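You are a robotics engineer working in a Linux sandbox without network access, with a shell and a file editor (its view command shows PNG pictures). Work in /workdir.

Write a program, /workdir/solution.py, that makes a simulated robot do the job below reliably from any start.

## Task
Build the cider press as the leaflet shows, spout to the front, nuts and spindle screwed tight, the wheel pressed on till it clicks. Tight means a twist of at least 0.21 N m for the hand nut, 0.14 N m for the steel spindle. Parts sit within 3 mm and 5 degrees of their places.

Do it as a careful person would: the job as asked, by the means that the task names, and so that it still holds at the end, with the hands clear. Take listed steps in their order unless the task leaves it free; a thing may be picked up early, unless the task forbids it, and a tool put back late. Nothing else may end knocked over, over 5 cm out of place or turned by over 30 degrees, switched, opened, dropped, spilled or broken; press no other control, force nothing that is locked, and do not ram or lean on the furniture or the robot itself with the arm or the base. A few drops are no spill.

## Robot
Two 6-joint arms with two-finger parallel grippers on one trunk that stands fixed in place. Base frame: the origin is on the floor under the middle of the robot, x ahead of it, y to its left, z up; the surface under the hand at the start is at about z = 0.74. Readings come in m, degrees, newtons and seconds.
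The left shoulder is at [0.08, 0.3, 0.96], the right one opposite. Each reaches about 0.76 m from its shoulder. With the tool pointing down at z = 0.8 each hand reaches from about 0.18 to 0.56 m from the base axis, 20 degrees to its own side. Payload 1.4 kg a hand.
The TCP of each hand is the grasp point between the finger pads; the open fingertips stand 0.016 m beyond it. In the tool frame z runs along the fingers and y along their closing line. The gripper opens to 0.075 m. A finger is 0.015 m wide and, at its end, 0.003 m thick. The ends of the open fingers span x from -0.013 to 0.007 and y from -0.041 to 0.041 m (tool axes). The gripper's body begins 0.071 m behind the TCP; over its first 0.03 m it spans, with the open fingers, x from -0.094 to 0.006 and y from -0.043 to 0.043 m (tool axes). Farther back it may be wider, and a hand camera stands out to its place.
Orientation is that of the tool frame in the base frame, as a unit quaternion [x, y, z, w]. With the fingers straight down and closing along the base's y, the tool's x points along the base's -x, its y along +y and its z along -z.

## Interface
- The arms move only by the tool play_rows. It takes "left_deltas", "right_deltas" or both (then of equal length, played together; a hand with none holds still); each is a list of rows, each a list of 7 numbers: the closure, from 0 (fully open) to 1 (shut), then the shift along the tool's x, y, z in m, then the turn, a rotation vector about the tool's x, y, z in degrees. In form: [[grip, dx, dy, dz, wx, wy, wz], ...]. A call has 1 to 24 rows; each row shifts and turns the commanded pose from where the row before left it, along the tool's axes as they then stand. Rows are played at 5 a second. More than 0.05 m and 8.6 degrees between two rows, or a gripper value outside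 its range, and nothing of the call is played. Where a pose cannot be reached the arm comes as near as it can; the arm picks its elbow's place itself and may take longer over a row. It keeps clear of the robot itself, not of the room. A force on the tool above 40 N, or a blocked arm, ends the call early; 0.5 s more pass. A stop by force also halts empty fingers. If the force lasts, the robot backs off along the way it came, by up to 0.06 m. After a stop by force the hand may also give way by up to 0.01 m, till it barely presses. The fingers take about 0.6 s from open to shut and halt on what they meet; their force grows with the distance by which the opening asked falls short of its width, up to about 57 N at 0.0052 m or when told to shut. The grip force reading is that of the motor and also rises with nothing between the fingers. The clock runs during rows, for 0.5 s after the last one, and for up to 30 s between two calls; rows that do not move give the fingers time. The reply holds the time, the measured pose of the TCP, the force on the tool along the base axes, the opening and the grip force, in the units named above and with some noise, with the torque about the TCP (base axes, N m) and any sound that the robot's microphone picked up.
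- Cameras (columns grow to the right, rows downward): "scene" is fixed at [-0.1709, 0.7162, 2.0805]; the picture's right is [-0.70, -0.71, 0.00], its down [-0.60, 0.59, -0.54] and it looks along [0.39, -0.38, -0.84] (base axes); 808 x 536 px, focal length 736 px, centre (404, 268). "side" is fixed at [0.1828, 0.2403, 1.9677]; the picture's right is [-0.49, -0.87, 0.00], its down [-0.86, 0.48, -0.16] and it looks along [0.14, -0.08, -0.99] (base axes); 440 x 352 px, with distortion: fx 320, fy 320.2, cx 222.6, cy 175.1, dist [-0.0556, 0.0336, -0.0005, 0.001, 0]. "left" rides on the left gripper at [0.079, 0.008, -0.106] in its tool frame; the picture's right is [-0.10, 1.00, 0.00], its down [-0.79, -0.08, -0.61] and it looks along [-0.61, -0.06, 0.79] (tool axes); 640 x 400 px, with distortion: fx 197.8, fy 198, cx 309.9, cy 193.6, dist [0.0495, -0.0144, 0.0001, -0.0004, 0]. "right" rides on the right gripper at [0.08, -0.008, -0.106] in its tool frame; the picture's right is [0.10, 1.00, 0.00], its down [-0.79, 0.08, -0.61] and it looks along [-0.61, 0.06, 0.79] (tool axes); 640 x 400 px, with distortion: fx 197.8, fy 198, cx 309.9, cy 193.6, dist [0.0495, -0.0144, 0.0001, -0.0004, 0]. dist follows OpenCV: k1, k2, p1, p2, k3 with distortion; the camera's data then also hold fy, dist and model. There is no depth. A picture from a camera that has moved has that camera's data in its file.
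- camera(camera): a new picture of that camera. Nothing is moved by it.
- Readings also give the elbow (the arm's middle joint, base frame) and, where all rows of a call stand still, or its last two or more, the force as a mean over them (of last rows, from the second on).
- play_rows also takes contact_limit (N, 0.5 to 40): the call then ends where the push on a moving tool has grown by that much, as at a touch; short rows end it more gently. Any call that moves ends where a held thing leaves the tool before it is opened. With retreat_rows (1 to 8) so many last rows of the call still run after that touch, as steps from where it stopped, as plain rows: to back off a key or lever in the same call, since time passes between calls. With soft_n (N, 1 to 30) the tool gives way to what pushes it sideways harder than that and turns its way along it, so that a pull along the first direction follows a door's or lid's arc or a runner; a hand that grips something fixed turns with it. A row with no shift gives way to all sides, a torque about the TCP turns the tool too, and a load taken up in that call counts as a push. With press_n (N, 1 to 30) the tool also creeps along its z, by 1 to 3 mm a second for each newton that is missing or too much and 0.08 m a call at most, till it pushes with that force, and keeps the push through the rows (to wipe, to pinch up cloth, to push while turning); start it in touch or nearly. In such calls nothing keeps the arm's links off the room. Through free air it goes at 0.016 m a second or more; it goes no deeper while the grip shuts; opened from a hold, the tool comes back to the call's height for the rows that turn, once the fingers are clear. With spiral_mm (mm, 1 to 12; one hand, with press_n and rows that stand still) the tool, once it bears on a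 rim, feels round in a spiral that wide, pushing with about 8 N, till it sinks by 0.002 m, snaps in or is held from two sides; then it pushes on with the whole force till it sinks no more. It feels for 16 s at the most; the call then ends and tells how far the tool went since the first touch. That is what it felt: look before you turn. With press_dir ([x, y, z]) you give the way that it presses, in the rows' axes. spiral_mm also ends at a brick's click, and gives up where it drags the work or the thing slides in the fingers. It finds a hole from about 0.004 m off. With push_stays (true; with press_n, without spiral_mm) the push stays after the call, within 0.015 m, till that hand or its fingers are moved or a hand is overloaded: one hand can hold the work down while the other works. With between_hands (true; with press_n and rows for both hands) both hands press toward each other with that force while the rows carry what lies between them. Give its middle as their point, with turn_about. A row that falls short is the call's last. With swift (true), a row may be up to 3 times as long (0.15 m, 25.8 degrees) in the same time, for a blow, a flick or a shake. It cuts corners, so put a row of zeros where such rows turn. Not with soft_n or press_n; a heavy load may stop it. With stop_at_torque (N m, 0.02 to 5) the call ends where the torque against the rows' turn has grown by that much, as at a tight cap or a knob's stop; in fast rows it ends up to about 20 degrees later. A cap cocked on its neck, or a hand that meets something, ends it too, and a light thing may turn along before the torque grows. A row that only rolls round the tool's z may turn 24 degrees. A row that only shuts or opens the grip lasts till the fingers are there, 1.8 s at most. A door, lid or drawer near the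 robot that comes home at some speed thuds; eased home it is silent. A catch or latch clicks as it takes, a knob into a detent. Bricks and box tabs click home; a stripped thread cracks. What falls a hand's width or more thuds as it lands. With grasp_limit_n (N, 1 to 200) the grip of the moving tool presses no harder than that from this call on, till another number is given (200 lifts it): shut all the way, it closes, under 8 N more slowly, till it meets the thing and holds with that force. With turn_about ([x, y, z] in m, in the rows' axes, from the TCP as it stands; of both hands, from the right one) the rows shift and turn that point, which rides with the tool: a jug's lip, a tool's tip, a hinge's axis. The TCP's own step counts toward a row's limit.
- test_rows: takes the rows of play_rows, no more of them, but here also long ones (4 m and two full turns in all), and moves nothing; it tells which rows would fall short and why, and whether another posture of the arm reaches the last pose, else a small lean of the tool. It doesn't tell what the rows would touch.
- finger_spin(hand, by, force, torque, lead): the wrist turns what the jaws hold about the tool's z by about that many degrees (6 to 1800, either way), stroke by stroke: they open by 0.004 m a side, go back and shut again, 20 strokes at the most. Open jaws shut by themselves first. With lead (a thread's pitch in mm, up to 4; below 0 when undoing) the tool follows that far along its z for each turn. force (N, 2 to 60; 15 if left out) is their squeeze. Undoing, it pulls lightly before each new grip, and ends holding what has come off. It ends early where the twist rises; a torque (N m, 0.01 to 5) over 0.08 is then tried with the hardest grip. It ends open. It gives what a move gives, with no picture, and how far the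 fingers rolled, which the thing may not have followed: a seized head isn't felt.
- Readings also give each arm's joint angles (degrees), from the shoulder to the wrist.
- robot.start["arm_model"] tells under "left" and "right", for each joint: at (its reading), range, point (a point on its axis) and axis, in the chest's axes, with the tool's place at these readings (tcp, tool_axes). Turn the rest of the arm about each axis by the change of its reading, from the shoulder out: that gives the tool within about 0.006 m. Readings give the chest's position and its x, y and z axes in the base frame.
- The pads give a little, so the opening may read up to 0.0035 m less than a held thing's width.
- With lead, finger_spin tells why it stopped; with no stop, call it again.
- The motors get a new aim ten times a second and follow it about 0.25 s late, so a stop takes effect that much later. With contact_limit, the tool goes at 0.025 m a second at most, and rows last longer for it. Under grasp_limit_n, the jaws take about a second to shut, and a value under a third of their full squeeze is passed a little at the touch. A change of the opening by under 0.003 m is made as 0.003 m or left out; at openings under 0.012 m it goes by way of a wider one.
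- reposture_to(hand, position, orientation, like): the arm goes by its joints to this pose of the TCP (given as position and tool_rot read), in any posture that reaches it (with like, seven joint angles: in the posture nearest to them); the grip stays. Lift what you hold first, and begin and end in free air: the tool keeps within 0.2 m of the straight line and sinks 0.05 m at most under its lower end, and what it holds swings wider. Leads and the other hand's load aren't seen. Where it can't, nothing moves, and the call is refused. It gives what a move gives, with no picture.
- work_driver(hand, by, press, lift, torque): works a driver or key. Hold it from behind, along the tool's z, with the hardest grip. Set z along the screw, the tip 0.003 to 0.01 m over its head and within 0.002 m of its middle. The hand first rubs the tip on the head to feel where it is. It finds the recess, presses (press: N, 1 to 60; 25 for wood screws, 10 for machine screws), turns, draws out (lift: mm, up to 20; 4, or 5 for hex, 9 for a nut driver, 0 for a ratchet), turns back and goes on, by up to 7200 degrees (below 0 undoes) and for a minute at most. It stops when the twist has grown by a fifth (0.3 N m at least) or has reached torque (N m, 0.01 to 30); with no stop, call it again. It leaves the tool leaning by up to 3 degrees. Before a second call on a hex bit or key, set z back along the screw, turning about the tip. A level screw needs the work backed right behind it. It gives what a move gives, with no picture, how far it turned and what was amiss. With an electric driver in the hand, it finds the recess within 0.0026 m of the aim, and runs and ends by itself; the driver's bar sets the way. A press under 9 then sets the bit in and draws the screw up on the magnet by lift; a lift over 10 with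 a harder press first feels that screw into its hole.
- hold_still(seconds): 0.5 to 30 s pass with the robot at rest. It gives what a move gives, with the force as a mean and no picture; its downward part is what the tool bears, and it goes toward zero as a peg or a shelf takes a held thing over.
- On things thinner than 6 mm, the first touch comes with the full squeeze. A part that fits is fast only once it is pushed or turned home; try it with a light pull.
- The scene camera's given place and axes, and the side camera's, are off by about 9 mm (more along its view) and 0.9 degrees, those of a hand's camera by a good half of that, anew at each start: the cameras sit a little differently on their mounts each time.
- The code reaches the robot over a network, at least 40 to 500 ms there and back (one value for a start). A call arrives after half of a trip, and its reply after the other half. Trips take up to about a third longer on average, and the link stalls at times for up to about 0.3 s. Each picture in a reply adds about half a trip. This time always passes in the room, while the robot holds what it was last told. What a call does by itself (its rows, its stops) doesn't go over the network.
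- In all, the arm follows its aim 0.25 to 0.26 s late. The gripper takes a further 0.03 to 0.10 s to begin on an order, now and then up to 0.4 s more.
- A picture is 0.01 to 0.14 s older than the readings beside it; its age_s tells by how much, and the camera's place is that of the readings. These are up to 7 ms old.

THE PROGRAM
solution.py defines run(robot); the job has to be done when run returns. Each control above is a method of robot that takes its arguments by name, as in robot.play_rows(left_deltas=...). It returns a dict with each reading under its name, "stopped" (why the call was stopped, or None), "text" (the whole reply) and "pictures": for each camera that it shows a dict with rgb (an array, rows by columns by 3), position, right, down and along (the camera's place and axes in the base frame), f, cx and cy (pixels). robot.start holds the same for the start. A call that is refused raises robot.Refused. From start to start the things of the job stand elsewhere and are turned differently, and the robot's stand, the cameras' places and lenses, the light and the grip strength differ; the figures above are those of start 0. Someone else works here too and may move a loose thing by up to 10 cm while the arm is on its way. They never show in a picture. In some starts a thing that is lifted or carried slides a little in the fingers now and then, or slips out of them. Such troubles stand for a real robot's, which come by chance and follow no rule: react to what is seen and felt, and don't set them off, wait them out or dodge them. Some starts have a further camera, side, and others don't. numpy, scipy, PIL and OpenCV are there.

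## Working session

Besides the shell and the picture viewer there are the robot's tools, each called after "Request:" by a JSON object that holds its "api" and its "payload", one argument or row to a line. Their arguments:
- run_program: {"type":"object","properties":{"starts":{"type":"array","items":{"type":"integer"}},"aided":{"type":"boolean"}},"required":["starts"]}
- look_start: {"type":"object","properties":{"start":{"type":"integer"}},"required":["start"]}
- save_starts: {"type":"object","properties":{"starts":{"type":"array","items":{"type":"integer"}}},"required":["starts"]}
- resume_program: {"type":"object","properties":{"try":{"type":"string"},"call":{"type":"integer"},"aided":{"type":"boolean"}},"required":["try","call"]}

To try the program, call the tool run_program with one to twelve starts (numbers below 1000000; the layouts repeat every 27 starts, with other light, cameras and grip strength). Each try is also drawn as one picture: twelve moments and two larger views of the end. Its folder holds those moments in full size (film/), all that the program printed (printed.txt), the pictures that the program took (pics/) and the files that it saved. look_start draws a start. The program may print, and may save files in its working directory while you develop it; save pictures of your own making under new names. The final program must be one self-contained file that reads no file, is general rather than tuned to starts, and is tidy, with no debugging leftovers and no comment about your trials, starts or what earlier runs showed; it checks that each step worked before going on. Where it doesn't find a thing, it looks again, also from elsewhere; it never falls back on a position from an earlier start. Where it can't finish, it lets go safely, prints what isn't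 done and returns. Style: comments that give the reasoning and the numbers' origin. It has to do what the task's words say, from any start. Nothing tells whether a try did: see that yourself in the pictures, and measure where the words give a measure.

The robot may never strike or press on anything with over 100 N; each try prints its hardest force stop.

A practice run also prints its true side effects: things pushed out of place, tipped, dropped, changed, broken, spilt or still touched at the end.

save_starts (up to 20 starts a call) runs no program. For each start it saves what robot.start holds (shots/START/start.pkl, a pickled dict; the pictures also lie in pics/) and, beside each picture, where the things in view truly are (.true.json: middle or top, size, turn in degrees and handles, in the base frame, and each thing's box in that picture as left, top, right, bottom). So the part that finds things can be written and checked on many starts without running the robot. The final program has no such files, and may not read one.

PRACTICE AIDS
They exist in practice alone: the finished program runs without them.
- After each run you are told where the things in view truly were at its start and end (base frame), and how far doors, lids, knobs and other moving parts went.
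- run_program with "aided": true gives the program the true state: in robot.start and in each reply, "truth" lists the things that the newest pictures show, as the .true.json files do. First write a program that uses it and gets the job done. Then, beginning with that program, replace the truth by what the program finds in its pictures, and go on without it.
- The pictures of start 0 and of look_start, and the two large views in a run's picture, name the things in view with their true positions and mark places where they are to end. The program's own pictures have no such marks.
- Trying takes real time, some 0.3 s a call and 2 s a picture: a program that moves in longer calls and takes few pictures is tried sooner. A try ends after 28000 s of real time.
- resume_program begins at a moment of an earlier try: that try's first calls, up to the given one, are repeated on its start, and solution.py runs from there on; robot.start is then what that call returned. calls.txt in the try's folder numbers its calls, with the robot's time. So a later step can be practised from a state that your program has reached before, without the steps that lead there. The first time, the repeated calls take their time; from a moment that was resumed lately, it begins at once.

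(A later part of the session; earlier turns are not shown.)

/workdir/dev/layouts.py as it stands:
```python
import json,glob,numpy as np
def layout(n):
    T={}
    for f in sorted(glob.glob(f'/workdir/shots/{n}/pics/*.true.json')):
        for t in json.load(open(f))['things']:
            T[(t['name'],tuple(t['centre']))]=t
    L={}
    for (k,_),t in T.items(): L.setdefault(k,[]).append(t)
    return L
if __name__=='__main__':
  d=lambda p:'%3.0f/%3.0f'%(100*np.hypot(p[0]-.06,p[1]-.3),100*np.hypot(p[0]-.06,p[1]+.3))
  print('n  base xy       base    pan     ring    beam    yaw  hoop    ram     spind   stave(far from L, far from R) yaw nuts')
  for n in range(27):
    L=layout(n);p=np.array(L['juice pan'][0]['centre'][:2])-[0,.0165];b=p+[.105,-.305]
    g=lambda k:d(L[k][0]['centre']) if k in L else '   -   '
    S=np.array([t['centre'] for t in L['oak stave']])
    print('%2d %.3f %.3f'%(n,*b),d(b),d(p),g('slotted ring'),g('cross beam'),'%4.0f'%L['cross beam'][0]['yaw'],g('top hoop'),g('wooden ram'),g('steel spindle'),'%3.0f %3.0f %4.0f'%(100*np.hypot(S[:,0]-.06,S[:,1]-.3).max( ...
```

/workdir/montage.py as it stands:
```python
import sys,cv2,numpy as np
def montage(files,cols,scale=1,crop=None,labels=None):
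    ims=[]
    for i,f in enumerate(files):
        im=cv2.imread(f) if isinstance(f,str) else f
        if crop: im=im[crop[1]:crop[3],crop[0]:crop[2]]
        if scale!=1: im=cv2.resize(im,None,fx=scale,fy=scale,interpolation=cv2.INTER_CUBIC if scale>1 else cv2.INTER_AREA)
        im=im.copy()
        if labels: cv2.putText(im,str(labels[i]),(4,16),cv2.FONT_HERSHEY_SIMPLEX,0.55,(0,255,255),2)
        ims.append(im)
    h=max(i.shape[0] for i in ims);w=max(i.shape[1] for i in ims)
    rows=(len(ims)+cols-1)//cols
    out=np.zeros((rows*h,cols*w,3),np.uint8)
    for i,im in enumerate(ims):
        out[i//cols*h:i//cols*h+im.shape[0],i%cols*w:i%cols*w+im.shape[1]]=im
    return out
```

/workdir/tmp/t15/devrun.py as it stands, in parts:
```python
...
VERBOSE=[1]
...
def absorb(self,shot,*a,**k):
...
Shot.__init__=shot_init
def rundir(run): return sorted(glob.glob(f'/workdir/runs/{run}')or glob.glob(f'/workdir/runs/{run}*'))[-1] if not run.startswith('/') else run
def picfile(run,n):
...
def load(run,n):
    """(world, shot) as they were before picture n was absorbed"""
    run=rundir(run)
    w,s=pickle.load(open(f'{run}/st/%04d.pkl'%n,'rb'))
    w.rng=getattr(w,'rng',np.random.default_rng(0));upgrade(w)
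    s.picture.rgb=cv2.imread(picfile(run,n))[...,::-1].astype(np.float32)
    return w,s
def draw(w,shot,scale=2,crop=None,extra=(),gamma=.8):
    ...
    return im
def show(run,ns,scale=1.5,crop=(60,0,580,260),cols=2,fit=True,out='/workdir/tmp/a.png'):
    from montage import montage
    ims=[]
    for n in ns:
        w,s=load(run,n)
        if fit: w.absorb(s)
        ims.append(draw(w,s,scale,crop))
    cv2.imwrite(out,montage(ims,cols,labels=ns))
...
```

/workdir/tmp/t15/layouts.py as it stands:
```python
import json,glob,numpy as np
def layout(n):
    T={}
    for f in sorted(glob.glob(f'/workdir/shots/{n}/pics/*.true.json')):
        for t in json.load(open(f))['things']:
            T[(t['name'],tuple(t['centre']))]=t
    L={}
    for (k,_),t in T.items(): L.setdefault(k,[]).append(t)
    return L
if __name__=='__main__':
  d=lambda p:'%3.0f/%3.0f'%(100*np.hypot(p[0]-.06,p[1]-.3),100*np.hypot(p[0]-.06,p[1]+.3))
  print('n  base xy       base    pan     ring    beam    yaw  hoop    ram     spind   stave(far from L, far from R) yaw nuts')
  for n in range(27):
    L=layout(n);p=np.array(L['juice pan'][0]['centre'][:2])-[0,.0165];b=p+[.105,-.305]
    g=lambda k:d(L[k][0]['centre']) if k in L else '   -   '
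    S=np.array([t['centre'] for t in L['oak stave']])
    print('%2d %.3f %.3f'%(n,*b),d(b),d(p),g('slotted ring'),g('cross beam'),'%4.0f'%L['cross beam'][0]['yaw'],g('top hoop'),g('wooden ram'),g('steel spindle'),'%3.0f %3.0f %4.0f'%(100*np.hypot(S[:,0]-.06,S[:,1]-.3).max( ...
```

```bash
cd /workdir; cat dev/ideal.py; cat tmp/t15/out.txt | cut -c1-900 | head -60
```

```text
"""Ideal worlds from the truth of the 27 layouts, for planner tests."""
from devrun import *
from layouts import layout
class Dummy:
    def __init__(s,n): s.start=pickle.load(open(f'/workdir/shots/{n}/start.pkl','rb'))
def ideal(n,cls=None):
    L=layout(n);b=(cls or Bench)(Dummy(n));w=b.world
    p=np.array(L['juice pan'][0]['centre'][:2])-[0,.0165];B=p+[.105,-.305]
    b.base.pose=shift(*B,TABLE_Z);b.add(PAN,shift(*p,TABLE_Z)@turn_z(-90))
    at=lambda t,dy=0:shift(*t['centre'][:2],TABLE_Z)@turn_z(t['yaw']+dy)
    S=L['oak stave'];c=np.mean([t['centre'][:2] for t in S],0);b.add(FULL_RACK,shift(*c,TABLE_Z)@turn_z(S[0]['yaw']))
    for k,nm in((BEAM,'cross beam'),(HOOP,'top hoop'),(RING,'slotted ring'),(RAM,'wooden ram'),(NUT,'hand nut')):
        for t in L.get(nm,[]): b.add(k,at(t))
    for t in L.get('steel spindle',[]):
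        q=turn_z(t['yaw'])@SPINDLE.rests[0];b.add(SPINDLE,moved(q,np.r_[t['centre'][:2],TABLE_Z]-apply(q,SPINDLE.shape.middle)*[1,1,0]))
    b.add(WHEEL,shift(B[0]-.06,B[1]+.514,TABLE_Z))
    for a in b.arms: a.floor=TABLE_Z;a.joints=np.array([52*SIDE[a.hand],-8,85,55,0,0.])
    return b

 1 [0.49 0.15]   dpan:0.5 L20 tilt9 1s;   dring:0.7 L0 tilt33 3s;   dstave:2.0 L0 tilt48 1s;   dstave:1.3 R0 tilt45 1s;   dstave:0.6 L0 tilt27 0s;   dstave:1.4 L0 tilt36 0s;   dstave:0.6 L0 tilt24 1s;   dstave:0.9 L0 tilt36 0s;   dstave:1.5 R0 tilt45 0s;   dstave:1.3 R0 tilt45 0s;   dhoop:1.3 R0 tilt45 1s;   dram:1.4 R0 tilt57 1s;   dbeam:1.3 L0 tilt24 1s;   dnut:0.8 L0 tilt36 screwl90/45 1s;   dnut:0.6 L0 tilt24 screwl90/33 1s;   dspindle:inf by_table:5.4 R1 dspindle:1.6 R1 tilt63 screwl60/33 7s;   dwheel:0.7 L3 tilt33 wound[-20  31  92  64  -2  -4] 3s;
 2 [0.6 0.1]   dpan:1.0 L20 tilt24 1s;   dring:1.3 L0 tilt39 3s;   dstave:3.2 L1 tilt51 0s;   dstave:1.4 L0 tilt42 1s;   dstave:3.4 L0 tilt36 0s;   !!the place of the stave is out of reach 0s;   dstave:1.3 L0 tilt51 0s;   dstave:2.0 L0 tilt54 0s;   dstave:2.9 R0 tilt48 0s;   dstave:3.1 R0 tilt48 1s;   dhoop:3.1 R0 tilt48 1s;   dram:1.8 R0 tilt66 1s;   dbeam:inf by_hand:7.9 L0 R7 tilt90 8s;   dnut:2.2 L0 tilt48 screwr90/75 1s;   dnut:0.9 L0 tilt39 screwl90/54 1s;   dspindle:1.8 R1 tilt75 screwl60/54 2s;   dwheel:1.2 L2 tilt48 wound[-22  47  81  60  -3  -4] 2s;
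 3 [0.49 0.05]   dpan:0.5 L20 tilt9 1s;   dring:0.7 L0 tilt33 3s;   dstave:3.2 R1 tilt48 1s;   dstave:1.0 R0 tilt27 2s;   dstave:0.9 L0 tilt33 1s;   dstave:1.1 R0 tilt33 0s;   dstave:1.6 R0 tilt48 1s;   dstave:1.0 L0 tilt39 0s;   dstave:0.9 R0 tilt33 1s;   dstave:0.8 R0 tilt30 0s;   dhoop:0.8 R0 tilt33 1s;   dram:1.1 R0 tilt45 1s;   dbeam:1.7 L0 tilt36 1s;   dnut:1.1 L0 tilt42 screwr90/51 1s;   dnut:0.6 L0 tilt27 screwl90/36 1s;   dspindle:1.7 R1 tilt72 screwl60/42 2s;   dwheel:0.8 L2 tilt36 wound[-30  39  84  65   0   0] 2s;
 4 [0.59 0.05]   dpan:1.1 L18 tilt33 1s;   dring:1.6 L0 tilt45 3s;   dstave:4.6 R1 tilt66 1s;   dstave:3.0 R1 tilt48 1s;   dstave:5.2 L0 tilt39 0s;   !!the place of the stave is out of reach 0s;   dstave:1.7 L0 tilt60 1s;   dstave:4.5 L0 tilt60 0s;   dstave:2.0 R0 tilt45 0s;   dstave:1.9 R0 tilt42 0s;   dhoop:1.7 R0 tilt45 1s;   dram:1.6 R0 tilt60 1s;   dbeam:inf by_hand:9.3 L2 R8 tilt90 8s;   dnut:1.3 R0 tilt45 screwr90/63 1s;   dnut:0.9 L0 tilt42 screwl90/51 1s;   dspindle:1.9 R1 tilt66 screwl60/57 2s;   dwheel:1.3 L2 tilt48 wound[-24  52  73  63   3   4] 2s;
 5 [0.59 0.  ]   dpan:1.1 L18 tilt36 1s;   dring:1.7 L0 tilt45 2s;   dstave:3.6 R1 tilt60 0s;   dstave:2.1 R0 tilt45 1s;   !!the place of the stave is out of reach 0s;   !!the place of the stave is out of reach 0s;   dstave:2.0 L0 tilt66 0s;   dstave:inf by_hand:inf by_table:4.5 R0 dstave:1.1 L0 tilt45 9s;   dstave:1.6 R0 tilt39 1s;   dstave:1.6 R0 tilt36 1s;   dhoop:1.2 R0 tilt39 2s;   dram:1.4 R0 tilt54 2s;   dbeam:inf by_hand:8.2 R0 L7 tilt90 28s;   dnut:1.1 R0 tilt45 screwr90/57 3s;   dnut:1.0 L0 tilt42 screwl90/57 3s;   dspindle:3.1 R1 tilt51 screwl60/60 7s;   dwheel:1.8 L2 tilt48 wound[-29  60  61  68   0   1] 5s;
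 6 [0.59 0.1 ]   dpan:0.9 L20 tilt24 3s;   dring:1.3 L0 tilt39 5s;   dstave:3.3 L1 tilt51 1s;   dstave:1.3 L0 tilt42 2s;   dstave:2.8 L0 tilt36 0s;   !!the place of the stave is out of reach 0s;   dstave:1.3 L0 tilt51 0s;   dstave:1.8 L0 tilt54 0s;   dstave:2.4 L0 tilt57 0s;   dstave:5.1 R0 tilt45 1s;   dhoop:inf hook:tilt:40:cost:5.6 dhoop:3.2 R0 tilt48 1s;   dram:1.8 R0 tilt66 1s;   dbeam:inf by_hand:7.9 L0 R7 tilt90 8s;   dnut:2.1 L0 tilt48 screwr90/75 1s;   dnut:0.9 L0 tilt39 screwl90/54 1s;   dspindle:2.5 R1 tilt93 screwl60/54 2s;   dwheel:1.2 L2 tilt48 wound[-22  47  81  59  -3  -4] 2s;
 7 [0.55 0.15]   dpan:0.6 L20 tilt18 1s;   dring:0.9 L0 tilt36 3s;   dstave:2.8 L1 tilt45 0s;   dstave:0.9 L0 tilt24 1s;   dstave:1.0 L0 tilt33 0s;   !!the place of the stave is out of reach 0s;   dstave:0.9 L0 tilt36 1s;   dstave:1.2 L0 tilt48 0s;   dstave:1.5 R0 tilt54 1s;   dstave:1.6 R0 tilt54 1s;   dhoop:2.9 R0 tilt48 1s;   dram:1.7 R0 tilt63 1s;   dbeam:inf by_hand:7.9 L0 R8 tilt90 8s;   dnut:1.0 L0 tilt42 screwl90/48 1s;   dnut:0.7 L0 tilt30 screwl90/42 1s;   dspindle:inf by_table:5.9 R1 dspindle:1.8 R1 tilt69 screwl60/39 5s;   dwheel:0.9 L3 tilt39 wound[-18  37  87  63  -1  -2] 2s;
 8 [0.65 0.05]   dpan:3.2 L19 tilt36 1s;   dring:inf hook:tilt:41:cost:5.1 dring:1.3 L0 tilt39 2s;   dstave:8.7 by_hand:inf R1 tilt75 8s;   dstave:3.3 R1 tilt54 1s;   !!the place of the stave is out of reach 0s;   !!the place of the stave is out of reach 0s;   dstave:1.8 L0 tilt63 1s;   dstave:5.4 L0 tilt60 0s;   dstave:2.0 R0 tilt54 0s;   dstave:2.2 R0 tilt54 1s;   dhoop:inf hook:tilt:42:cost:5.4 dhoop:6.5 R0 tilt48 1s;   dram:2.0 R0 tilt69 1s;   dbeam:inf by_hand:7.9 L0 R7 tilt90 10s;   dnut:2.7 R0 tilt48 screwr90/75 1s;   dnut:1.3 L0 tilt45 screwl90/66 1s;   dspindle:6.1 R4 tilt102 screwl60/69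 1s;   dwheel:3.9 L2 tilt51 wound[-22  65  54  69   4   5] 1s;
 9 [0.55 0.1 ]   dpan:0.6 L20 tilt15 1s;   dring:1.1 L0 tilt36 3s;   dstave:3.2 L1 tilt51 1s;   dstave:1.6 R0 tilt48 1s;   dstave:1.3 L0 tilt36 0s;   !!the place of the stave is out of reach 0s;   dstave:1.7 L0 tilt60 0s;   dstave:1.8 L0 tilt54 0s;   dstave:1.9 R0 tilt42 0s;   dstave:1.7 R0 tilt42 1s;   dhoop:3.3 R0 tilt48 0s;   dram:1.5 R0 tilt57 1s;   dbeam:9.4 by_hand:7.9 L0 R4 tilt63 11s;   dnut:1.1 L0 tilt45 screwr90/66 1s;   dnut:0.7 L0 tilt30 screwl90/42 1s;   dspindle:1.9 R1 tilt78 screwl60/45 2s;   dwheel:1.0 L2 tilt42 wound[-24  39  87  61  -4  -7] 2s;
 10 [ 0.64 -0.  ]   dpan:1.9 L18 tilt42 1s;   dring:2.7 L0 tilt48 2s;   dstave:4.3 R1 tilt69 1s;   dstave:3.0 R1 tilt48 1s;   !!the place of the stave is out of reach 0s;   !!the place of the stave is out of reach 0s;   dstave:3.4 L0 tilt69 0s;   dstave:inf by_hand:inf by_table:5.8 R0 dstave:2.1 L0 tilt48 7s;   dstave:1.8 R0 tilt48 0s;   dstave:2.7 R0 tilt45 0s;   dhoop:2.2 R0 tilt45 1s;   dram:1.8 R0 tilt63 1s;   dbeam:inf by_hand:8.0 R0 L7 tilt90 6s;   dnut:1.5 R0 tilt45 screwr90/66 1s;   dnut:1.5 L0 tilt45 screwl90/66 1s;   dspindle:4.4 R1 tilt57 screwr60/69 1s;   dwheel:inf by_table:inf by_hand:inf !!the wheel is out of reach 33s;
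 11 [0.55 0.  ]   dpan:0.8 L20 tilt9 1s;   dring:0.9 L0 tilt36 3s;   dstave:3.2 R1 tilt51 0s;   dstave:1.1 R0 tilt33 2s;   dstave:inf by_hand:inf by_table:4.8 R0 dstave:1.2 L0 tilt36 8s;   dstave:1.4 R0 tilt36 0s;   dstave:2.4 R0 tilt42 1s;   dstave:2.6 R0 tilt21 1s;   dstave:0.9 R0 tilt36 0s;   dstave:0.9 R0 tilt33 0s;   dhoop:1.4 R0 tilt45 1s;   dram:1.3 R0 tilt51 1s;   dbeam:inf by_hand:7.2 R0 L4 tilt63 11s;   dnut:0.9 R0 tilt39 screwr90/48 1s;   dnut:0.8 L0 tilt36 screwl90/48 1s;   dspindle:3.1 R1 tilt57 screwl60/51 2s;   dwheel:1.1 L2 tilt48 wound[-32  46  82  59  -1  -1] 2s;
 12 [0.59 0.1 ]   dpan:0.9 L20 tilt24 1s;   dring:1.4 L0 tilt42 3s;   dstave:3.4 L1 tilt54 1s;   dstave:1.5 L0 tilt45 1s;   dstave:inf by_hand:inf by_table:6.0 R0 dstave:2.5 L0 tilt36 7s;   !!the place of the stave is out of reach 0s;   dstave:1.9 L0 tilt63 0s;   dstave:2.2 L0 tilt54 0s;   dstave:2.1 R0 tilt51 0s;   dstave:3.5 R0 tilt48 0s;   dhoop:inf hook:tilt:49:cost:6.5 dhoop:4.4 R0 tilt48 1s;   dram:1.8 R0 tilt66 1s;   dbeam:inf by_hand:8.0 R0 L7 tilt90 9s;   dnut:2.1 L0 tilt48 screwr90/75 1s;   dnut:0.9 L0 tilt39 screwl90/54 1s;   dspindle:1.8 R1 tilt72 screwl60/54 2s;   dwheel:1.2 L2 tilt48 wound[-22  47  81  59  -3  -4] 2s;
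 13 [0.59 0.2 ]   dpan:1.3 L20 tilt39 1s;   dring:inf hook:tilt:43:cost:5.8 dring:1.0 L0 tilt36 1s;   dstave:3.0 L1 tilt48 0s;   dstave:1.6 L0 tilt33 1s;   dstave:1.8 L0 tilt36 0s;   !!the place of the stave is out of reach 0s;   dstave:1.0 L0 tilt42 0s;   dstave:1.3 L0 tilt48 0s;   dstave:1.3 L0 tilt51 0s;   dstave:1.7 L0 tilt54 0s;   dhoop:inf by_table:6.1 R0 dhoop:1.2 L0 tilt39 1s;   dram:3.1 R0 tilt75 1s;   dbeam:inf by_hand:7.9 L0 R8 tilt90 7s;   dnut:1.1 L0 tilt45 screwl90/51 1s;   dnut:0.9 L0 tilt39 screwl90/48 1s;   dspindle:2.7 R1 tilt81 screwl60/48 2s;   dwheel:1.2 L3 tilt48 wound[-10  39  91  56   3   4] 2s;
 14 [0.65 0.05]   dpan:3.2 L19 tilt36 1s;   dring:2.5 L0 tilt48 2s;   dstave:4.1 L1 tilt69 1s;   dstave:3.3 R1 tilt54 1s;   !!the place of the stave is out of reach 0s;   !!the place of the stave is out of reach 0s;   dstave:inf by_hand:inf by_table:5.0 R0 dstave:1.2 L0 tilt48 7s;   dstave:inf by_hand:inf by_table:5.3 R0 dstave:1.2 L0 tilt48 7s;   dstave:3.0 R0 tilt51 0s;   dstave:inf by_hand:inf by_table:5.6 R0 dstave:1.6 R0 tilt54 6s;   dhoop:6.5 R0 tilt48 1s;   dram:2.0 R0 tilt69 1s;   dbeam:inf by_hand:8.1 L0 R7 tilt90 7s;   dnut:3.4 R0 tilt48 screwr90/75 1s;   dnut:1.3 L0 tilt45 screwl90/66 0s;   dspindle:inf by_table:5.9 R1 dspindle:1.9 R1 tilt72 screwl60/69 5s;   dwheel:3.9 L2 tilt51 wound[-22  65  54  69   4   5] 1s;
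 15 [0.49 0.05]   dpan:0.5 L20 tilt9 1s;   dring:0.7 L0 tilt33 3s;   dstave:3.2 R1 tilt48 1s;   dstave:0.9 R0 tilt27 2s;   dstave:1.1 L0 tilt36 0s;   dstave:1.2 R0 tilt33 0s;   dstave:1.5 R0 tilt51 1s;   dstave:1.3 L0 tilt51 0s;   dstave:0.9 R0 tilt33 0s;   dstave:0.9 R0 tilt27 0s;   dhoop:1.0 R0 tilt42 1s;   dram:1.1 R0 tilt45 1s;   dbeam:2.5 L3 tilt39 1s;   dnut:1.1 L0 tilt42 screwr90/51 1s;   dnut:0.6 L0 tilt27 screwl90/36 1s;   dspindle:inf !!the spindle is out of reach 3s;   dwheel:0.8 L2 tilt36 wound[-30  39  84  65   0   0] 2s;
 16 [0.59 0.05]   dpan:1.1 L18 tilt33 1s;   dring:1.3 L0 tilt39 3s;   dstave:4.4 R1 tilt66 1s;   dstave:3.0 R1 tilt48 1s;   dstave:inf by_hand:inf by_table:7.2 R0 dstave:3.7 L0 tilt39 7s;   !!the place of the stave is out of reach 0s;   dstave:1.6 L0 tilt60 0s;   dstave:4.7 L0 tilt60 0s;   dstave:2.4 R0 tilt42 0s;   dstave:2.5 R0 tilt42 0s;   dhoop:1.5 R0 tilt45 1s;   dram:1.6 R0 tilt60 1s;   dbeam:inf by_hand:8.0 L0 R8 tilt90 9s;   dnut:1.3 R0 tilt45 screwr90/63 1s;   dnut:0.9 L0 tilt42 screwl90/51 1s;   dspindle:1.7 R1 tilt78 screwl60/57 2s;   dwheel:1.3 L2 tilt48 wound[-24  52  73  63   3   4] 2s;
 17 [0.49 0.1 ]   dpan:0.4 L20 tilt9 1s;   dring:0.7 L0 tilt33 3s;   dstave:1.7 L0 tilt51 1s;   dstave:1.1 R0 tilt36 1s;   dstave:0.7 L0 tilt30 0s;   dstave:1.4 R0 tilt36 1s;   dstave:0.9 L0 tilt36 1s;   dstave:0.7 L0 tilt33 0s;   dstave:1.8 R0 tilt36 0s;   dstave:1.6 R0 tilt30 0s;   dhoop:1.0 R0 tilt39 1s;   dram:1.3 R0 tilt51 1s;   dbeam:2.4 L2 tilt33 1s;   dnut:0.9 L0 tilt39 screwl90/51 1s;   dnut:0.6 L0 tilt24 screwl90/33 1s;   dspindle:1.5 R1 tilt60 screwl60/39 2s;   dwheel:0.8 L3 tilt33 wound[-24  36  86  66   2   5] 2s;
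 18 [0.59 0.15]   dpan:1.0 L20 tilt30 1s;   dring:1.4 L0 tilt42 3s;   dstave:3.0 L1 tilt48 0s;   dstave:1.4 L0 tilt36 1s;   dstave:1.9 L0 tilt36 0s;   !!the place of the stave is out of reach 0s;   dstave:1.1 L0 tilt42 0s;   dstave:1.3 L0 tilt51 0s;   dstave:1.4 L0 tilt51 0s;   dstave:1.9 L0 tilt54 0s;   dhoop:inf by_table:9.2 R0 dhoop:4.6 L0 tilt39 1s;   dram:2.2 R0 tilt72 1s;   dbeam:inf by_hand:8.6 L1 R7 tilt90 5s;   dnut:1.3 L0 tilt45 screwr90/84 1s;   dnut:0.9 L0 tilt39 screwl90/51 1s;   dspindle:inf by_table:6.1 R1 dspindle:2.1 R1 tilt81 screwl60/48 4s;   dwheel:1.2 L3 tilt48 wound[-16  42  88  57   0   0] 2s;
 19 [0.49 0.05]   dpan:0.5 L20 tilt9 1s;   dring:0.7 L0 tilt33 3s;   dstave:3.2 R1 tilt48 1s;   dstave:0.8 R0 tilt30 2s;   dstave:1.0 L0 tilt36 0s;   dstave:1.1 R0 tilt33 0s;   dstave:0.8 L0 tilt36 1s;   dstave:1.2 L0 tilt48 0s;   dstave:0.9 R0 tilt33 1s;   dstave:1.0 R0 tilt27 0s;   dhoop:1.3 R0 tilt45 1s;   dram:1.0 R0 tilt45 1s;   dbeam:1.7 L0 tilt36 1s;   dnut:1.1 L0 tilt45 screwr90/51 1s;   dnut:0.6 L0 tilt27 screwl90/36 1s;   dspindle:1.7 R1 tilt75 screwl60/42 2s;   dwheel:0.8 L2 tilt36 wound[-30  39  84  65   0   0] 2s;
 20 [0.55 0.05]   dpan:0.6 L20 tilt12 1s;   dring:0.9 L0 tilt36 3s;   dstave:3.8 R1 tilt54 1s;   dstave:1.3 R0 tilt39 1s;   dstave:1.4 L0 tilt36 0s;   dstave:2.5 R0 tilt36 0s;   dstave:1.9 R0 tilt57 1s;   dstave:1.3 L0 tilt51 0s;   dstave:1.4 R0 tilt36 0s;   dstave:1.0 R0 tilt39 0s;   dhoop:1.0 R0 tilt39 1s;   dram:1.3 R0 tilt51 1s;   dbeam:inf by_hand:7.2 L0 R3 tilt63 12s;   dnut:2.1 L0 tilt48 screwr90/54 1s;   dnut:0.8 L0 tilt33 screwl90/42 1s;   dspindle:2.0 R1 tilt78 screwl60/48 2s;   dwheel:1.0 L2 tilt45 wound[-27  42  85  60   2   2] 2s;
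 21 [0.59 0.1 ]   dpan:0.9 L20 tilt24 1s;   dring:1.4 L0 tilt39 3s;   dstave:3.3 L1 tilt54 0s;   dstave:1.3 L0 tilt42 1s;   dstave:2.9 L0 tilt36 0s;   !!the place of the stave is out of reach 0s;   dstave:1.4 L0 tilt54 0s;   dstave:1.9 L0 tilt54 0s;   dstave:4.2 R0 tilt48 0s;   dstave:2.6 L0 tilt57 1s;   dhoop:3.1 R0 tilt48 0s;   dram:1.8 R0 tilt66 1s;   dbeam:inf by_hand:8.8 L1 R7 tilt90 6s;   dnut:2.1 L0 tilt48 screwr90/75 1s;   dnut:0.9 L0 tilt39 screwl90/54 1s;   dspindle:2.8 R1 tilt99 screwl60/54 2s;   dwheel:1.2 L2 tilt48 wound[-22  47  81  59  -3  -4] 2s;
 22 [0.59 0.1 ]   dpan:0.9 L20 tilt24 1s;   dring:1.2 L0 tilt36 3s;   dstave:3.2 L1 tilt51 0s;   dstave:1.5 L0 tilt45 1s;   dstave:3.8 L0 tilt39 0s;   !!the place of the stave is out of reach 0s;   dstave:1.5 L0 tilt57 0s;   dstave:3.1 L0 tilt57 0s;   dstave:1.6 R0 tilt54 0s;   dstave:1.9 R0 tilt51 0s;   dhoop:4.9 R0 tilt48 1s;   dram:2.0 R0 tilt66 1s;   dbeam:inf by_hand:7.9 L0 R8 tilt90 8s;   dnut:2.1 L0 tilt48 screwr90/75 1s;   dnut:0.9 L0 tilt39 screwl90/54 1s;   dspindle:1.7 R1 tilt69 screwl60/54 2s;   dwheel:1.2 L2 tilt48 wound[-22  47  81  59  -3  -4] 2s;
 23 [0.59 0.  ]   dpan:1.1 L18 tilt36 1s;   dring:1.4 L0 tilt42 2s;   dstave:3.7 R1 tilt60 0s;   dstave:1.8 R0 tilt45 1s;   !!the place of the stave is out of reach 0s;   !!the place of the stave is out of reach 0s;   dstave:2.1 L0 tilt66 0s;   dstave:inf by_hand:inf by_table:4.7 R0 dstave:1.1 L0 tilt45 7s;   dstave:1.7 R0 tilt39 0s;   dstave:1.6 R0 tilt36 0s;   dhoop:1.3 R0 tilt45 1s;   dram:1.5 R0 tilt57 1s;   dbeam:inf by_hand:8.1 R0 L7 tilt90 10s;   dnut:1.1 R0 tilt45 screwr90/57 1s;   dnut:1.0 L0 tilt42 screwl90/57 1s;   dspindle:2.5 R1 tilt93 screwl60/66 2s;   dwheel:1.8 L2 tilt48 wound[-29  60  61  68   0   1] 2s;
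 24 [0.49 0.15]   dpan:0.5 L20 tilt9 1s;   dring:0.7 L0 tilt33 3s;   dstave:2.0 L0 tilt48 1s;   dstave:1.3 R0 tilt45 1s;   dstave:0.6 L0 tilt27 0s;   dstave:1.4 L0 tilt36 0s;   dstave:0.6 L0 tilt27 1s;   dstave:0.8 L0 tilt33 0s;   dstave:2.1 R0 tilt42 0s;   dstave:2.1 R0 tilt39 1s;   dhoop:2.6 R0 tilt48 1s;   dram:1.5 R0 tilt57 1s;   dbeam:1.3 L0 tilt24 1s;   dnut:1.3 L0 tilt45 screwl90/45 1s;   dnut:0.6 L0 tilt24 screwl90/33 1s;   dspindle:1.7 R1 tilt63 screwl60/33 2s;   dwheel:0.7 L3 tilt33 wound[-20  31  92  64  -2  -4] 3s;
 25 [0.59 0.2 ]   dpan:1.3 L20 tilt39 1s;   dring:2.0 L0 tilt48 1s;   dstave:3.0 L1 tilt48 0s;   dstave:1.7 L0 tilt33 1s;   dstave:2.0 L0 tilt36 0s;   !!the place of the stave is out of reach 0s;   dstave:1.2 L0 tilt45 1s;   dstave:1.7 L0 tilt54 0s;   dstave:1.5 L0 tilt54 0s;   dstave:3.4 L0 tilt57 1s;   dhoop:inf by_table:inf by_hand:5.3 R0 L0 tilt57 5s;   dram:3.1 R0 tilt75 1s;   dbeam:inf by_hand:7.9 L0 R7 tilt90 7s;   dnut:1.1 L0 tilt45 screwl90/51 1s;   dnut:0.9 L0 tilt39 screwl90/48 1s;   dspindle:2.3 R1 tilt84 screwl60/48 1s;   dwheel:1.2 L3 tilt48 wound[-10  39  91  56   3   4] 2s;
 26 [0.49 0.1 ]   dpan:0.4 L20 tilt9 1s;   dring:0.8 L0 tilt33 3s;   dstave:1.7 L0 tilt51 1s;   dstave:1.2 R0 tilt36 1s;   dstave:0.7 L0 tilt30 0s;   dstave:1.3 R0 tilt36 0s;   dstave:0.9 L0 tilt36 1s;   dstave:0.7 L0 tilt33 0s;   dstave:1.1 R0 tilt39 0s;   dstave:1.2 R0 tilt33 0s;   dhoop:1.0 R0 tilt39 1s;   dram:1.2 R0 tilt51 1s;   dbeam:1.4 L0 tilt24 1s;   dnut:0.9 L0 tilt39 screwl90/51 1s;   dnut:0.6 L0 tilt24 screwl90/33 1s;   dspindle:2.6 R1 tilt51 screwl60/39 2s;   dwheel:0.8 L3 tilt33 wound[-24  36  86  66   2   5] 3s;
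```

```bash
cd /workdir; sed -n '/strokes left 90 tilt 45 641/,/done 13/p' runs/035_start1/printed.txt | tail -42 | cut -c1-150; echo; sed -n '/strokes right 90 tilt 48 808/,/done 13/p' runs/035_start15/printed.txt | tail -42 | cut -c1-150
```

```text
    turn 15 90.0 0.04 3.2 718  F [-1.   0.4 -1.2] w28.8 m90/74  
  #721 l cam 1.2mm 0.17° (0.2s) bas97/44
    turn 16 90.0 0.05 2.9 723  F [-0.5  0.7 -0.6] w28.8 m88/72  
  #726 l cam 0.6mm 0.09° (0.2s) bas97/44 sta25/8
    turn 17 90.0 0.02 2.6 728  F [-0.5 -0.2  0.7] w29.0 m83/72  
  #731 l cam 1.2mm 0.09° (0.3s) bas100/43
    turn 18 90.0 0.01 2.3 733  F [-0.7  0.2  1.9] w28.8 m84/73  
  #736 l cam 1.1mm 0.11° (0.2s) bas97/42
    turn 19 90.0 0.05 1.9 738  F [-1.4  0.2  1.8] w28.8 m79/72  
  #741 l cam 1.0mm 0.13° (0.3s) bas92/96
    turn 20 90.0 -0.03 1.6 743  F [1.  1.1 2.1] w28.8 m85/75  
  #746 l cam 0.4mm 0.08° (0.3s) bas97/43 sta30/10
    turn 21 90.0 0.03 1.4 748  F [-2.9  2.   1.7] w28.6 m80/75  
  #751 l cam 0.2mm 0.07° (0.3s) bas97/45
    turn 22 90.0 0.06 1.1 753  F [0.1 0.2 0.3] w28.8 m82/75  
  #756 l cam 1.0mm 0.11° (0.3s) bas97/45
    turn 23 10.0 0.04 0.8 758  F [-0.3  0.6  0.9] w28.8 m79/74  
    turn 23 20.0 0.04 0.8 759  F [ 0.3 -0.7  0.2] w28.8 m79/74  
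    turn 23 30.0 0.06 0.8 760  F [-0.3 -0.4 -0.8] w28.8 m79/74  
    turn 23 40.0 0.03 0.8 761  F [ 0.4 -0.5  0.3] w28.8 m79/74  
    turn 23 50.0 0.01 0.8 762  F [ 1.9 -0.2 -0.2] w28.8 m79/74  
    turn 23 60.0 0.05 0.8 763  F [-1.5  0.3  0. ] w28.8 m79/74  
    turn 23 70.0 0.05 0.8 764  F [ 0.9 -0.6  0.1] w28.8 m79/74  
    turn 23 80.0 0.01 0.8 765  F [-0.8 -0.4  1.3] w28.8 m79/74  
    turn 23 90.0 0.04 0.8 766  F [-0.1 -0.1 -0.5] w28.8 m79/74  
  #769 l cam 1.2mm 0.17° (0.2s) bas97/40
While fitting the nut: the fingers closed to 0 mm on the nut.
== snap t0770 call 770 t 1339.6
  #777 l cam 2.0mm 0.26° (0.2s) bas98/154
-- fit 13 nut call 777 t 1349.2
  #782 r cam 1.2mm 0.12° (0.3s) bas98/137
  #787 r cam 0.7mm 0.13° (0.2s) bas97/135
  #792 r cam 0.8mm 0.10° (0.2s) bas98/132
    strokes right 90 tilt 44 798  F [0.7 0.  0.3] w43.9 m89/67  
    turn 0 10.0 0.03 0.3 800  F [0.9 0.  1.8] w28.8 m89/67  
    turn 0 20.0 0.06 0.3 801  F [0.7 0.5 1.2] w28.8 m89/67  
    turn 0 30.0 0.19 0.3 802  F [ 1.3 -0.9  0.4] w28.8 m89/67  
    turn 0 35.0 0.24 0.3 803  F [ 0.1 -0.9 -0.6] w28.8 m89/67  
    turn 0 40.0 0.27 0.3 804  F [1.5 0.3 1.2] w28.8 m89/67  
    turn 0 45.0 0.46 0.3 805  F [ 0.4 -0.7 -0.1] w28.8 m89/67  
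  #809 r cam 1.4mm 0.25° (0.2s) bas96/56
++ done 13 nut fails 1 at [0.0 -121.9 187.7 | -0.2 -0.0 -140.4] truth ([495, 28, 936], 153.0)

  #908 r cam 0.9mm 0.13° (0.2s) bas99/100 sta12/32
    turn 20 90.0 0.05 1.3 910  F [1.6 1.1 0.3] w29.0 m84/45  
  #913 r cam 0.6mm 0.12° (0.2s) bas97/99 sta21/32
    turn 21 90.0 0.05 1.1 915  F [ 2.7  2.3 -1.1] w29.3 m86/50  
  #918 r cam 0.2mm 0.07° (0.2s) bas100/98
    turn 22 10.0 -0.02 0.8 920  F [1.1 0.2 0.2] w28.7 m65/35  
    turn 22 20.0 0.02 0.8 921  F [ 0.6 -0.1  0.7] w28.7 m65/35  
    turn 22 30.0 0.01 0.8 922  F [1.7 0.3 0.2] w28.7 m65/35  
    turn 22 40.0 0.00 0.8 923  F [-0.3  0.   0.1] w28.7 m65/35  
    turn 22 50.0 0.03 0.8 924  F [ 0.8  0.2 -0.1] w28.7 m65/35  
    turn 22 60.0 -0.01 0.8 925  F [-0.1  0.4  0.4] w28.7 m65/35  
    turn 22 70.0 0.00 0.8 926  F [0.3 0.6 0.1] w28.7 m65/35  
    turn 22 80.0 0.03 0.8 927  F [ 1.6  0.3 -0.3] w28.7 m65/35  
    turn 22 90.0 0.03 0.8 928  F [ 2.   0.9 -0.7] w28.7 m65/35  
  #931 r cam 0.9mm 0.17° (0.3s) bas99/100 sta37/32
!! call 932 play_rows heard None stopped stopped in row 2 (right hand): the force on the tool passed its limit at 54 N (the readings are from after th
While fitting the nut: the right arm was stopped: stopped in row 2 (right hand): the force on the tool passed its limit at 54 N (the readings are from
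== snap t0933 call 933 t 1690.3
-- fit 13 nut call 937 t 1696.1
  #940 r cam 1.1mm 0.11° (0.2s) bas98/102
  #942 r cam 1.4mm 0.15° (0.2s) bas99/102
  #948 r cam 1.3mm 0.19° (0.2s) bas96/95 sta25/16
    strokes right 90 tilt 48 949  F [-0.5  0.1  0. ] w45.5 m76/47  
    turn 0 10.0 0.01 0.6 951  F [0.2 0.7 0.5] w28.7 m76/47  
    turn 0 20.0 0.04 0.6 952  F [-0.6 -0.4  1. ] w28.7 m76/47  
    turn 0 30.0 0.04 0.6 953  F [-1.8 -1.3  0.9] w28.7 m76/47  
    turn 0 40.0 0.05 0.6 954  F [-0.2 -0.4  0.4] w28.7 m76/47  
    turn 0 50.0 0.00 0.6 955  F [-0.9 -0.7  0.3] w28.7 m76/47  
    turn 0 60.0 0.08 0.6 956  F [ 1.3 -0.2  0.5] w28.7 m76/47  
    turn 0 70.0 0.03 0.6 957  F [0.4 0.6 0.3] w28.7 m76/47  
    turn 0 80.0 0.04 0.6 958  F [0.6 0.4 1.4] w28.7 m76/47  
    turn 0 90.0 0.03 0.6 959  F [ 0.2  0.1 -0.2] w28.7 m76/47  
  #962 r cam 0.7mm 0.13° (0.2s) bas93/99 sta31/16
    turn 1 10.0 0.01 0.4 964  F [ 0.1 -0.9  2.2] w28.7 m85/47  
    turn 1 20.0 0.20 0.4 965  F [-0.9 -0.4  1.3] w28.7 m85/47  
    turn 1 25.0 0.22 0.4 966  F [ 0.6 -0.6  2.3] w28.7 m85/47  
    turn 1 30.0 0.20 0.4 967  F [1.4 0.  0.9] w28.7 m85/47  
    turn 1 35.0 0.35 0.4 968  F [ 0.4 -0.5  1.5] w28.7 m85/47  
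    turn 1 40.0 0.37 0.4 969  F [3.8 1.6 0.1] w28.7 m85/47  
    turn 1 45.0 0.49 0.4 970  F [ 1.8 -0.9  0. ] w28.7 m85/47  
  #974 r cam 0.4mm 0.21° (0.2s) bas100/56
++ done 13 nut fails 1 at [-0.1 -121.9 187.9 | -0.0 0.5 -160.1] truth ([495, -72, 936], 88.0)
```

```bash
cd /workdir/dev; python - <<'E'
from devrun import *
from montage import montage
VERBOSE[0]=0
ims=[]
for run,n in (('035_start1',756),('035_start1',769),('035_start15',918),('035_start15',931)):
    run='/workdir/runs/'+run
    w,s=load(run,n);w.absorb(s);ims.append(draw(w,s,3,(210,90,420,270)))
cv2.imwrite('/workdir/tmp/a.png',montage(ims,2))
for run,k in (('035_start1','t0770'),('035_start15','t0933')):
    b=pickle.load(open(f'/workdir/runs/{run}/snap/{k}.pkl','rb'))
    for a in b.arms: print(a.hand,a.reply.get('text','')[:700].replace('\n',' | '))
E
sed -n 764,772p ../runs/035_start1/calls.txt; sed -n 926,934p ../runs/035_start15/calls.txt
```

```text
left t: 1339.6 | left_position: [0.4915, 0.0158, 0.9659] | left_tool_rot: [-0.313, 0.873, 0.079, 0.364] | left_force: [-1.7, 2.4, -1.0] | left_mean force: [-1.7, 1.71, -1.0] | left_torque: [0.01, 0.03, 0.0] | left_width: 0.0 | left_finger_force: 38.5 | left_joint angles: [42.1, 48.0, 0.0, 44.1, 73.1, 131.7, 75.9] | left_elbow: [0.2201, 0.1552, 1.1369] | right_position: [0.2806, -0.5807, 1.1428] | right_tool_rot: [0.399, 0.821, -0.179, 0.367] | right_force: [-0.3, -0.2, -0.4] | right_mean force: [-0.25, 0.05, 0.04] | right_torque: [0.0, 0.0, -0.01] | right_width: 0.0439 | right_finger_force: 0.0 | right_joint angles: [-51.8, -8.2, 0.0, 85.0, 55.0, 90.1, 0.0] | right_elbow: [0.049, -0.2861, 1.221] | left joints allow a turn about the t
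right t: 870.2 | left_position: [0.2807, 0.5819, 1.1434] | left_tool_rot: [-0.398, 0.821, 0.18, 0.367] | left_force: [0.7, 0.4, 0.5] | left_torque: [-0.02, 0.02, 0.02] | left_width: 0.0749 | left_finger_force: 0.0 | left_joint angles: [-51.9, -8.1, 0.0, 84.8, 54.9, 90.1, -0.2] | left_elbow: [0.0488, 0.287, 1.221] | right_position: [0.2813, -0.5806, 1.1405] | right_tool_rot: [0.399, 0.823, -0.177, 0.364] | right_force: [-0.1, -0.6, -0.3] | right_torque: [0.01, 0.01, 0.03] | right_width: 0.0439 | right_finger_force: 0.1 | right_joint angles: [-51.7, -7.9, 0.0, 85.0, 55.2, 90.0, 0.0] | right_elbow: [0.05, -0.2869, 1.2219] | right joints allow a turn about the tool's z of: [120.0, -120.0] | chest position: [-0.0, 0.0, 0.96] | chest axes: 
left t: 1326.2 | left_position: [0.2791, 0.5806, 1.144] | left_tool_rot: [-0.4, 0.82, 0.18, 0.367] | left_force: [-0.2, 0.7, -0.2] | left_torque: [0.0, 0.0, -0.02] | left_width: 0.0458 | left_finger_force: 0.1 | left_joint angles: [-51.9, -8.4, 0.0, 84.9, 55.2, 90.2, -0.1] | left_elbow: [0.049, 0.286, 1.2208] | right_position: [0.2789, -0.5821, 1.1432] | right_tool_rot: [0.4, 0.82, -0.182, 0.367] | right_force: [0.1, -0.3, 0.6] | right_torque: [-0.01, -0.03, -0.02] | right_width: 0.0438 | right_finger_force: 0.0 | right_joint angles: [-52.1, -8.3, 0.0, 85.1, 54.8, 90.2, -0.1] | right_elbow: [0.0491, -0.2859, 1.221] | left joints allow a turn about the tool's z of: [120.0, -120.0] | chest position: [-0.0, 0.0001, 0.9601] | chest axes:
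right t: 1690.3 | left_position: [0.2793, 0.5809, 1.1456] | left_tool_rot: [-0.399, 0.82, 0.181, 0.368] | left_force: [0.2, -0.2, 0.0] | left_torque: [-0.01, -0.01, -0.01] | left_width: 0.0458 | left_finger_force: 0.1 | left_joint angles: [-52.0, -8.2, 0.0, 84.4, 55.4, 90.0, -0.2] | left_elbow: [0.049, 0.286, 1.2208] | right_position: [0.4944, -0.0757, 0.9495] | right_tool_rot: [0.688, -0.595, -0.345, -0.232] | right_force: [-11.0, -6.3, 3.8] | right_torque: [0.37, -1.11, 0.11] | right_width: 0.0293 | right_finger_force: 55.3 | right_joint angles: [15.9, 54.8, 0.0, 36.9, 87.5, 40.9, -82.0] | right_elbow: [0.2873, -0.236, 1.1119] | chest position: [-0.0003, -0.0003, 0.9599] | chest axes: [[1.0, 0.0, 0.0005], [0.0, 1.0, 0.0002], [-0.0
764 1327.2 s play_rows
765 1329.1 s play_rows
766 1331.0 s play_rows
767 1332.4 s play_rows
768 1337.3 s play_rows
769 1337.4 s camera
770 1339.6 s play_rows
771 1341.2 s hold_still
772 1342.1 s reposture_to
926 1676.9 s play_rows
927 1678.9 s play_rows
928 1680.8 s play_rows
929 1682.3 s play_rows
930 1687.6 s play_rows
931 1687.8 s camera
932 1689.4 s play_rows
933 1690.3 s reposture_to
934 1692.0 s hold_still
```

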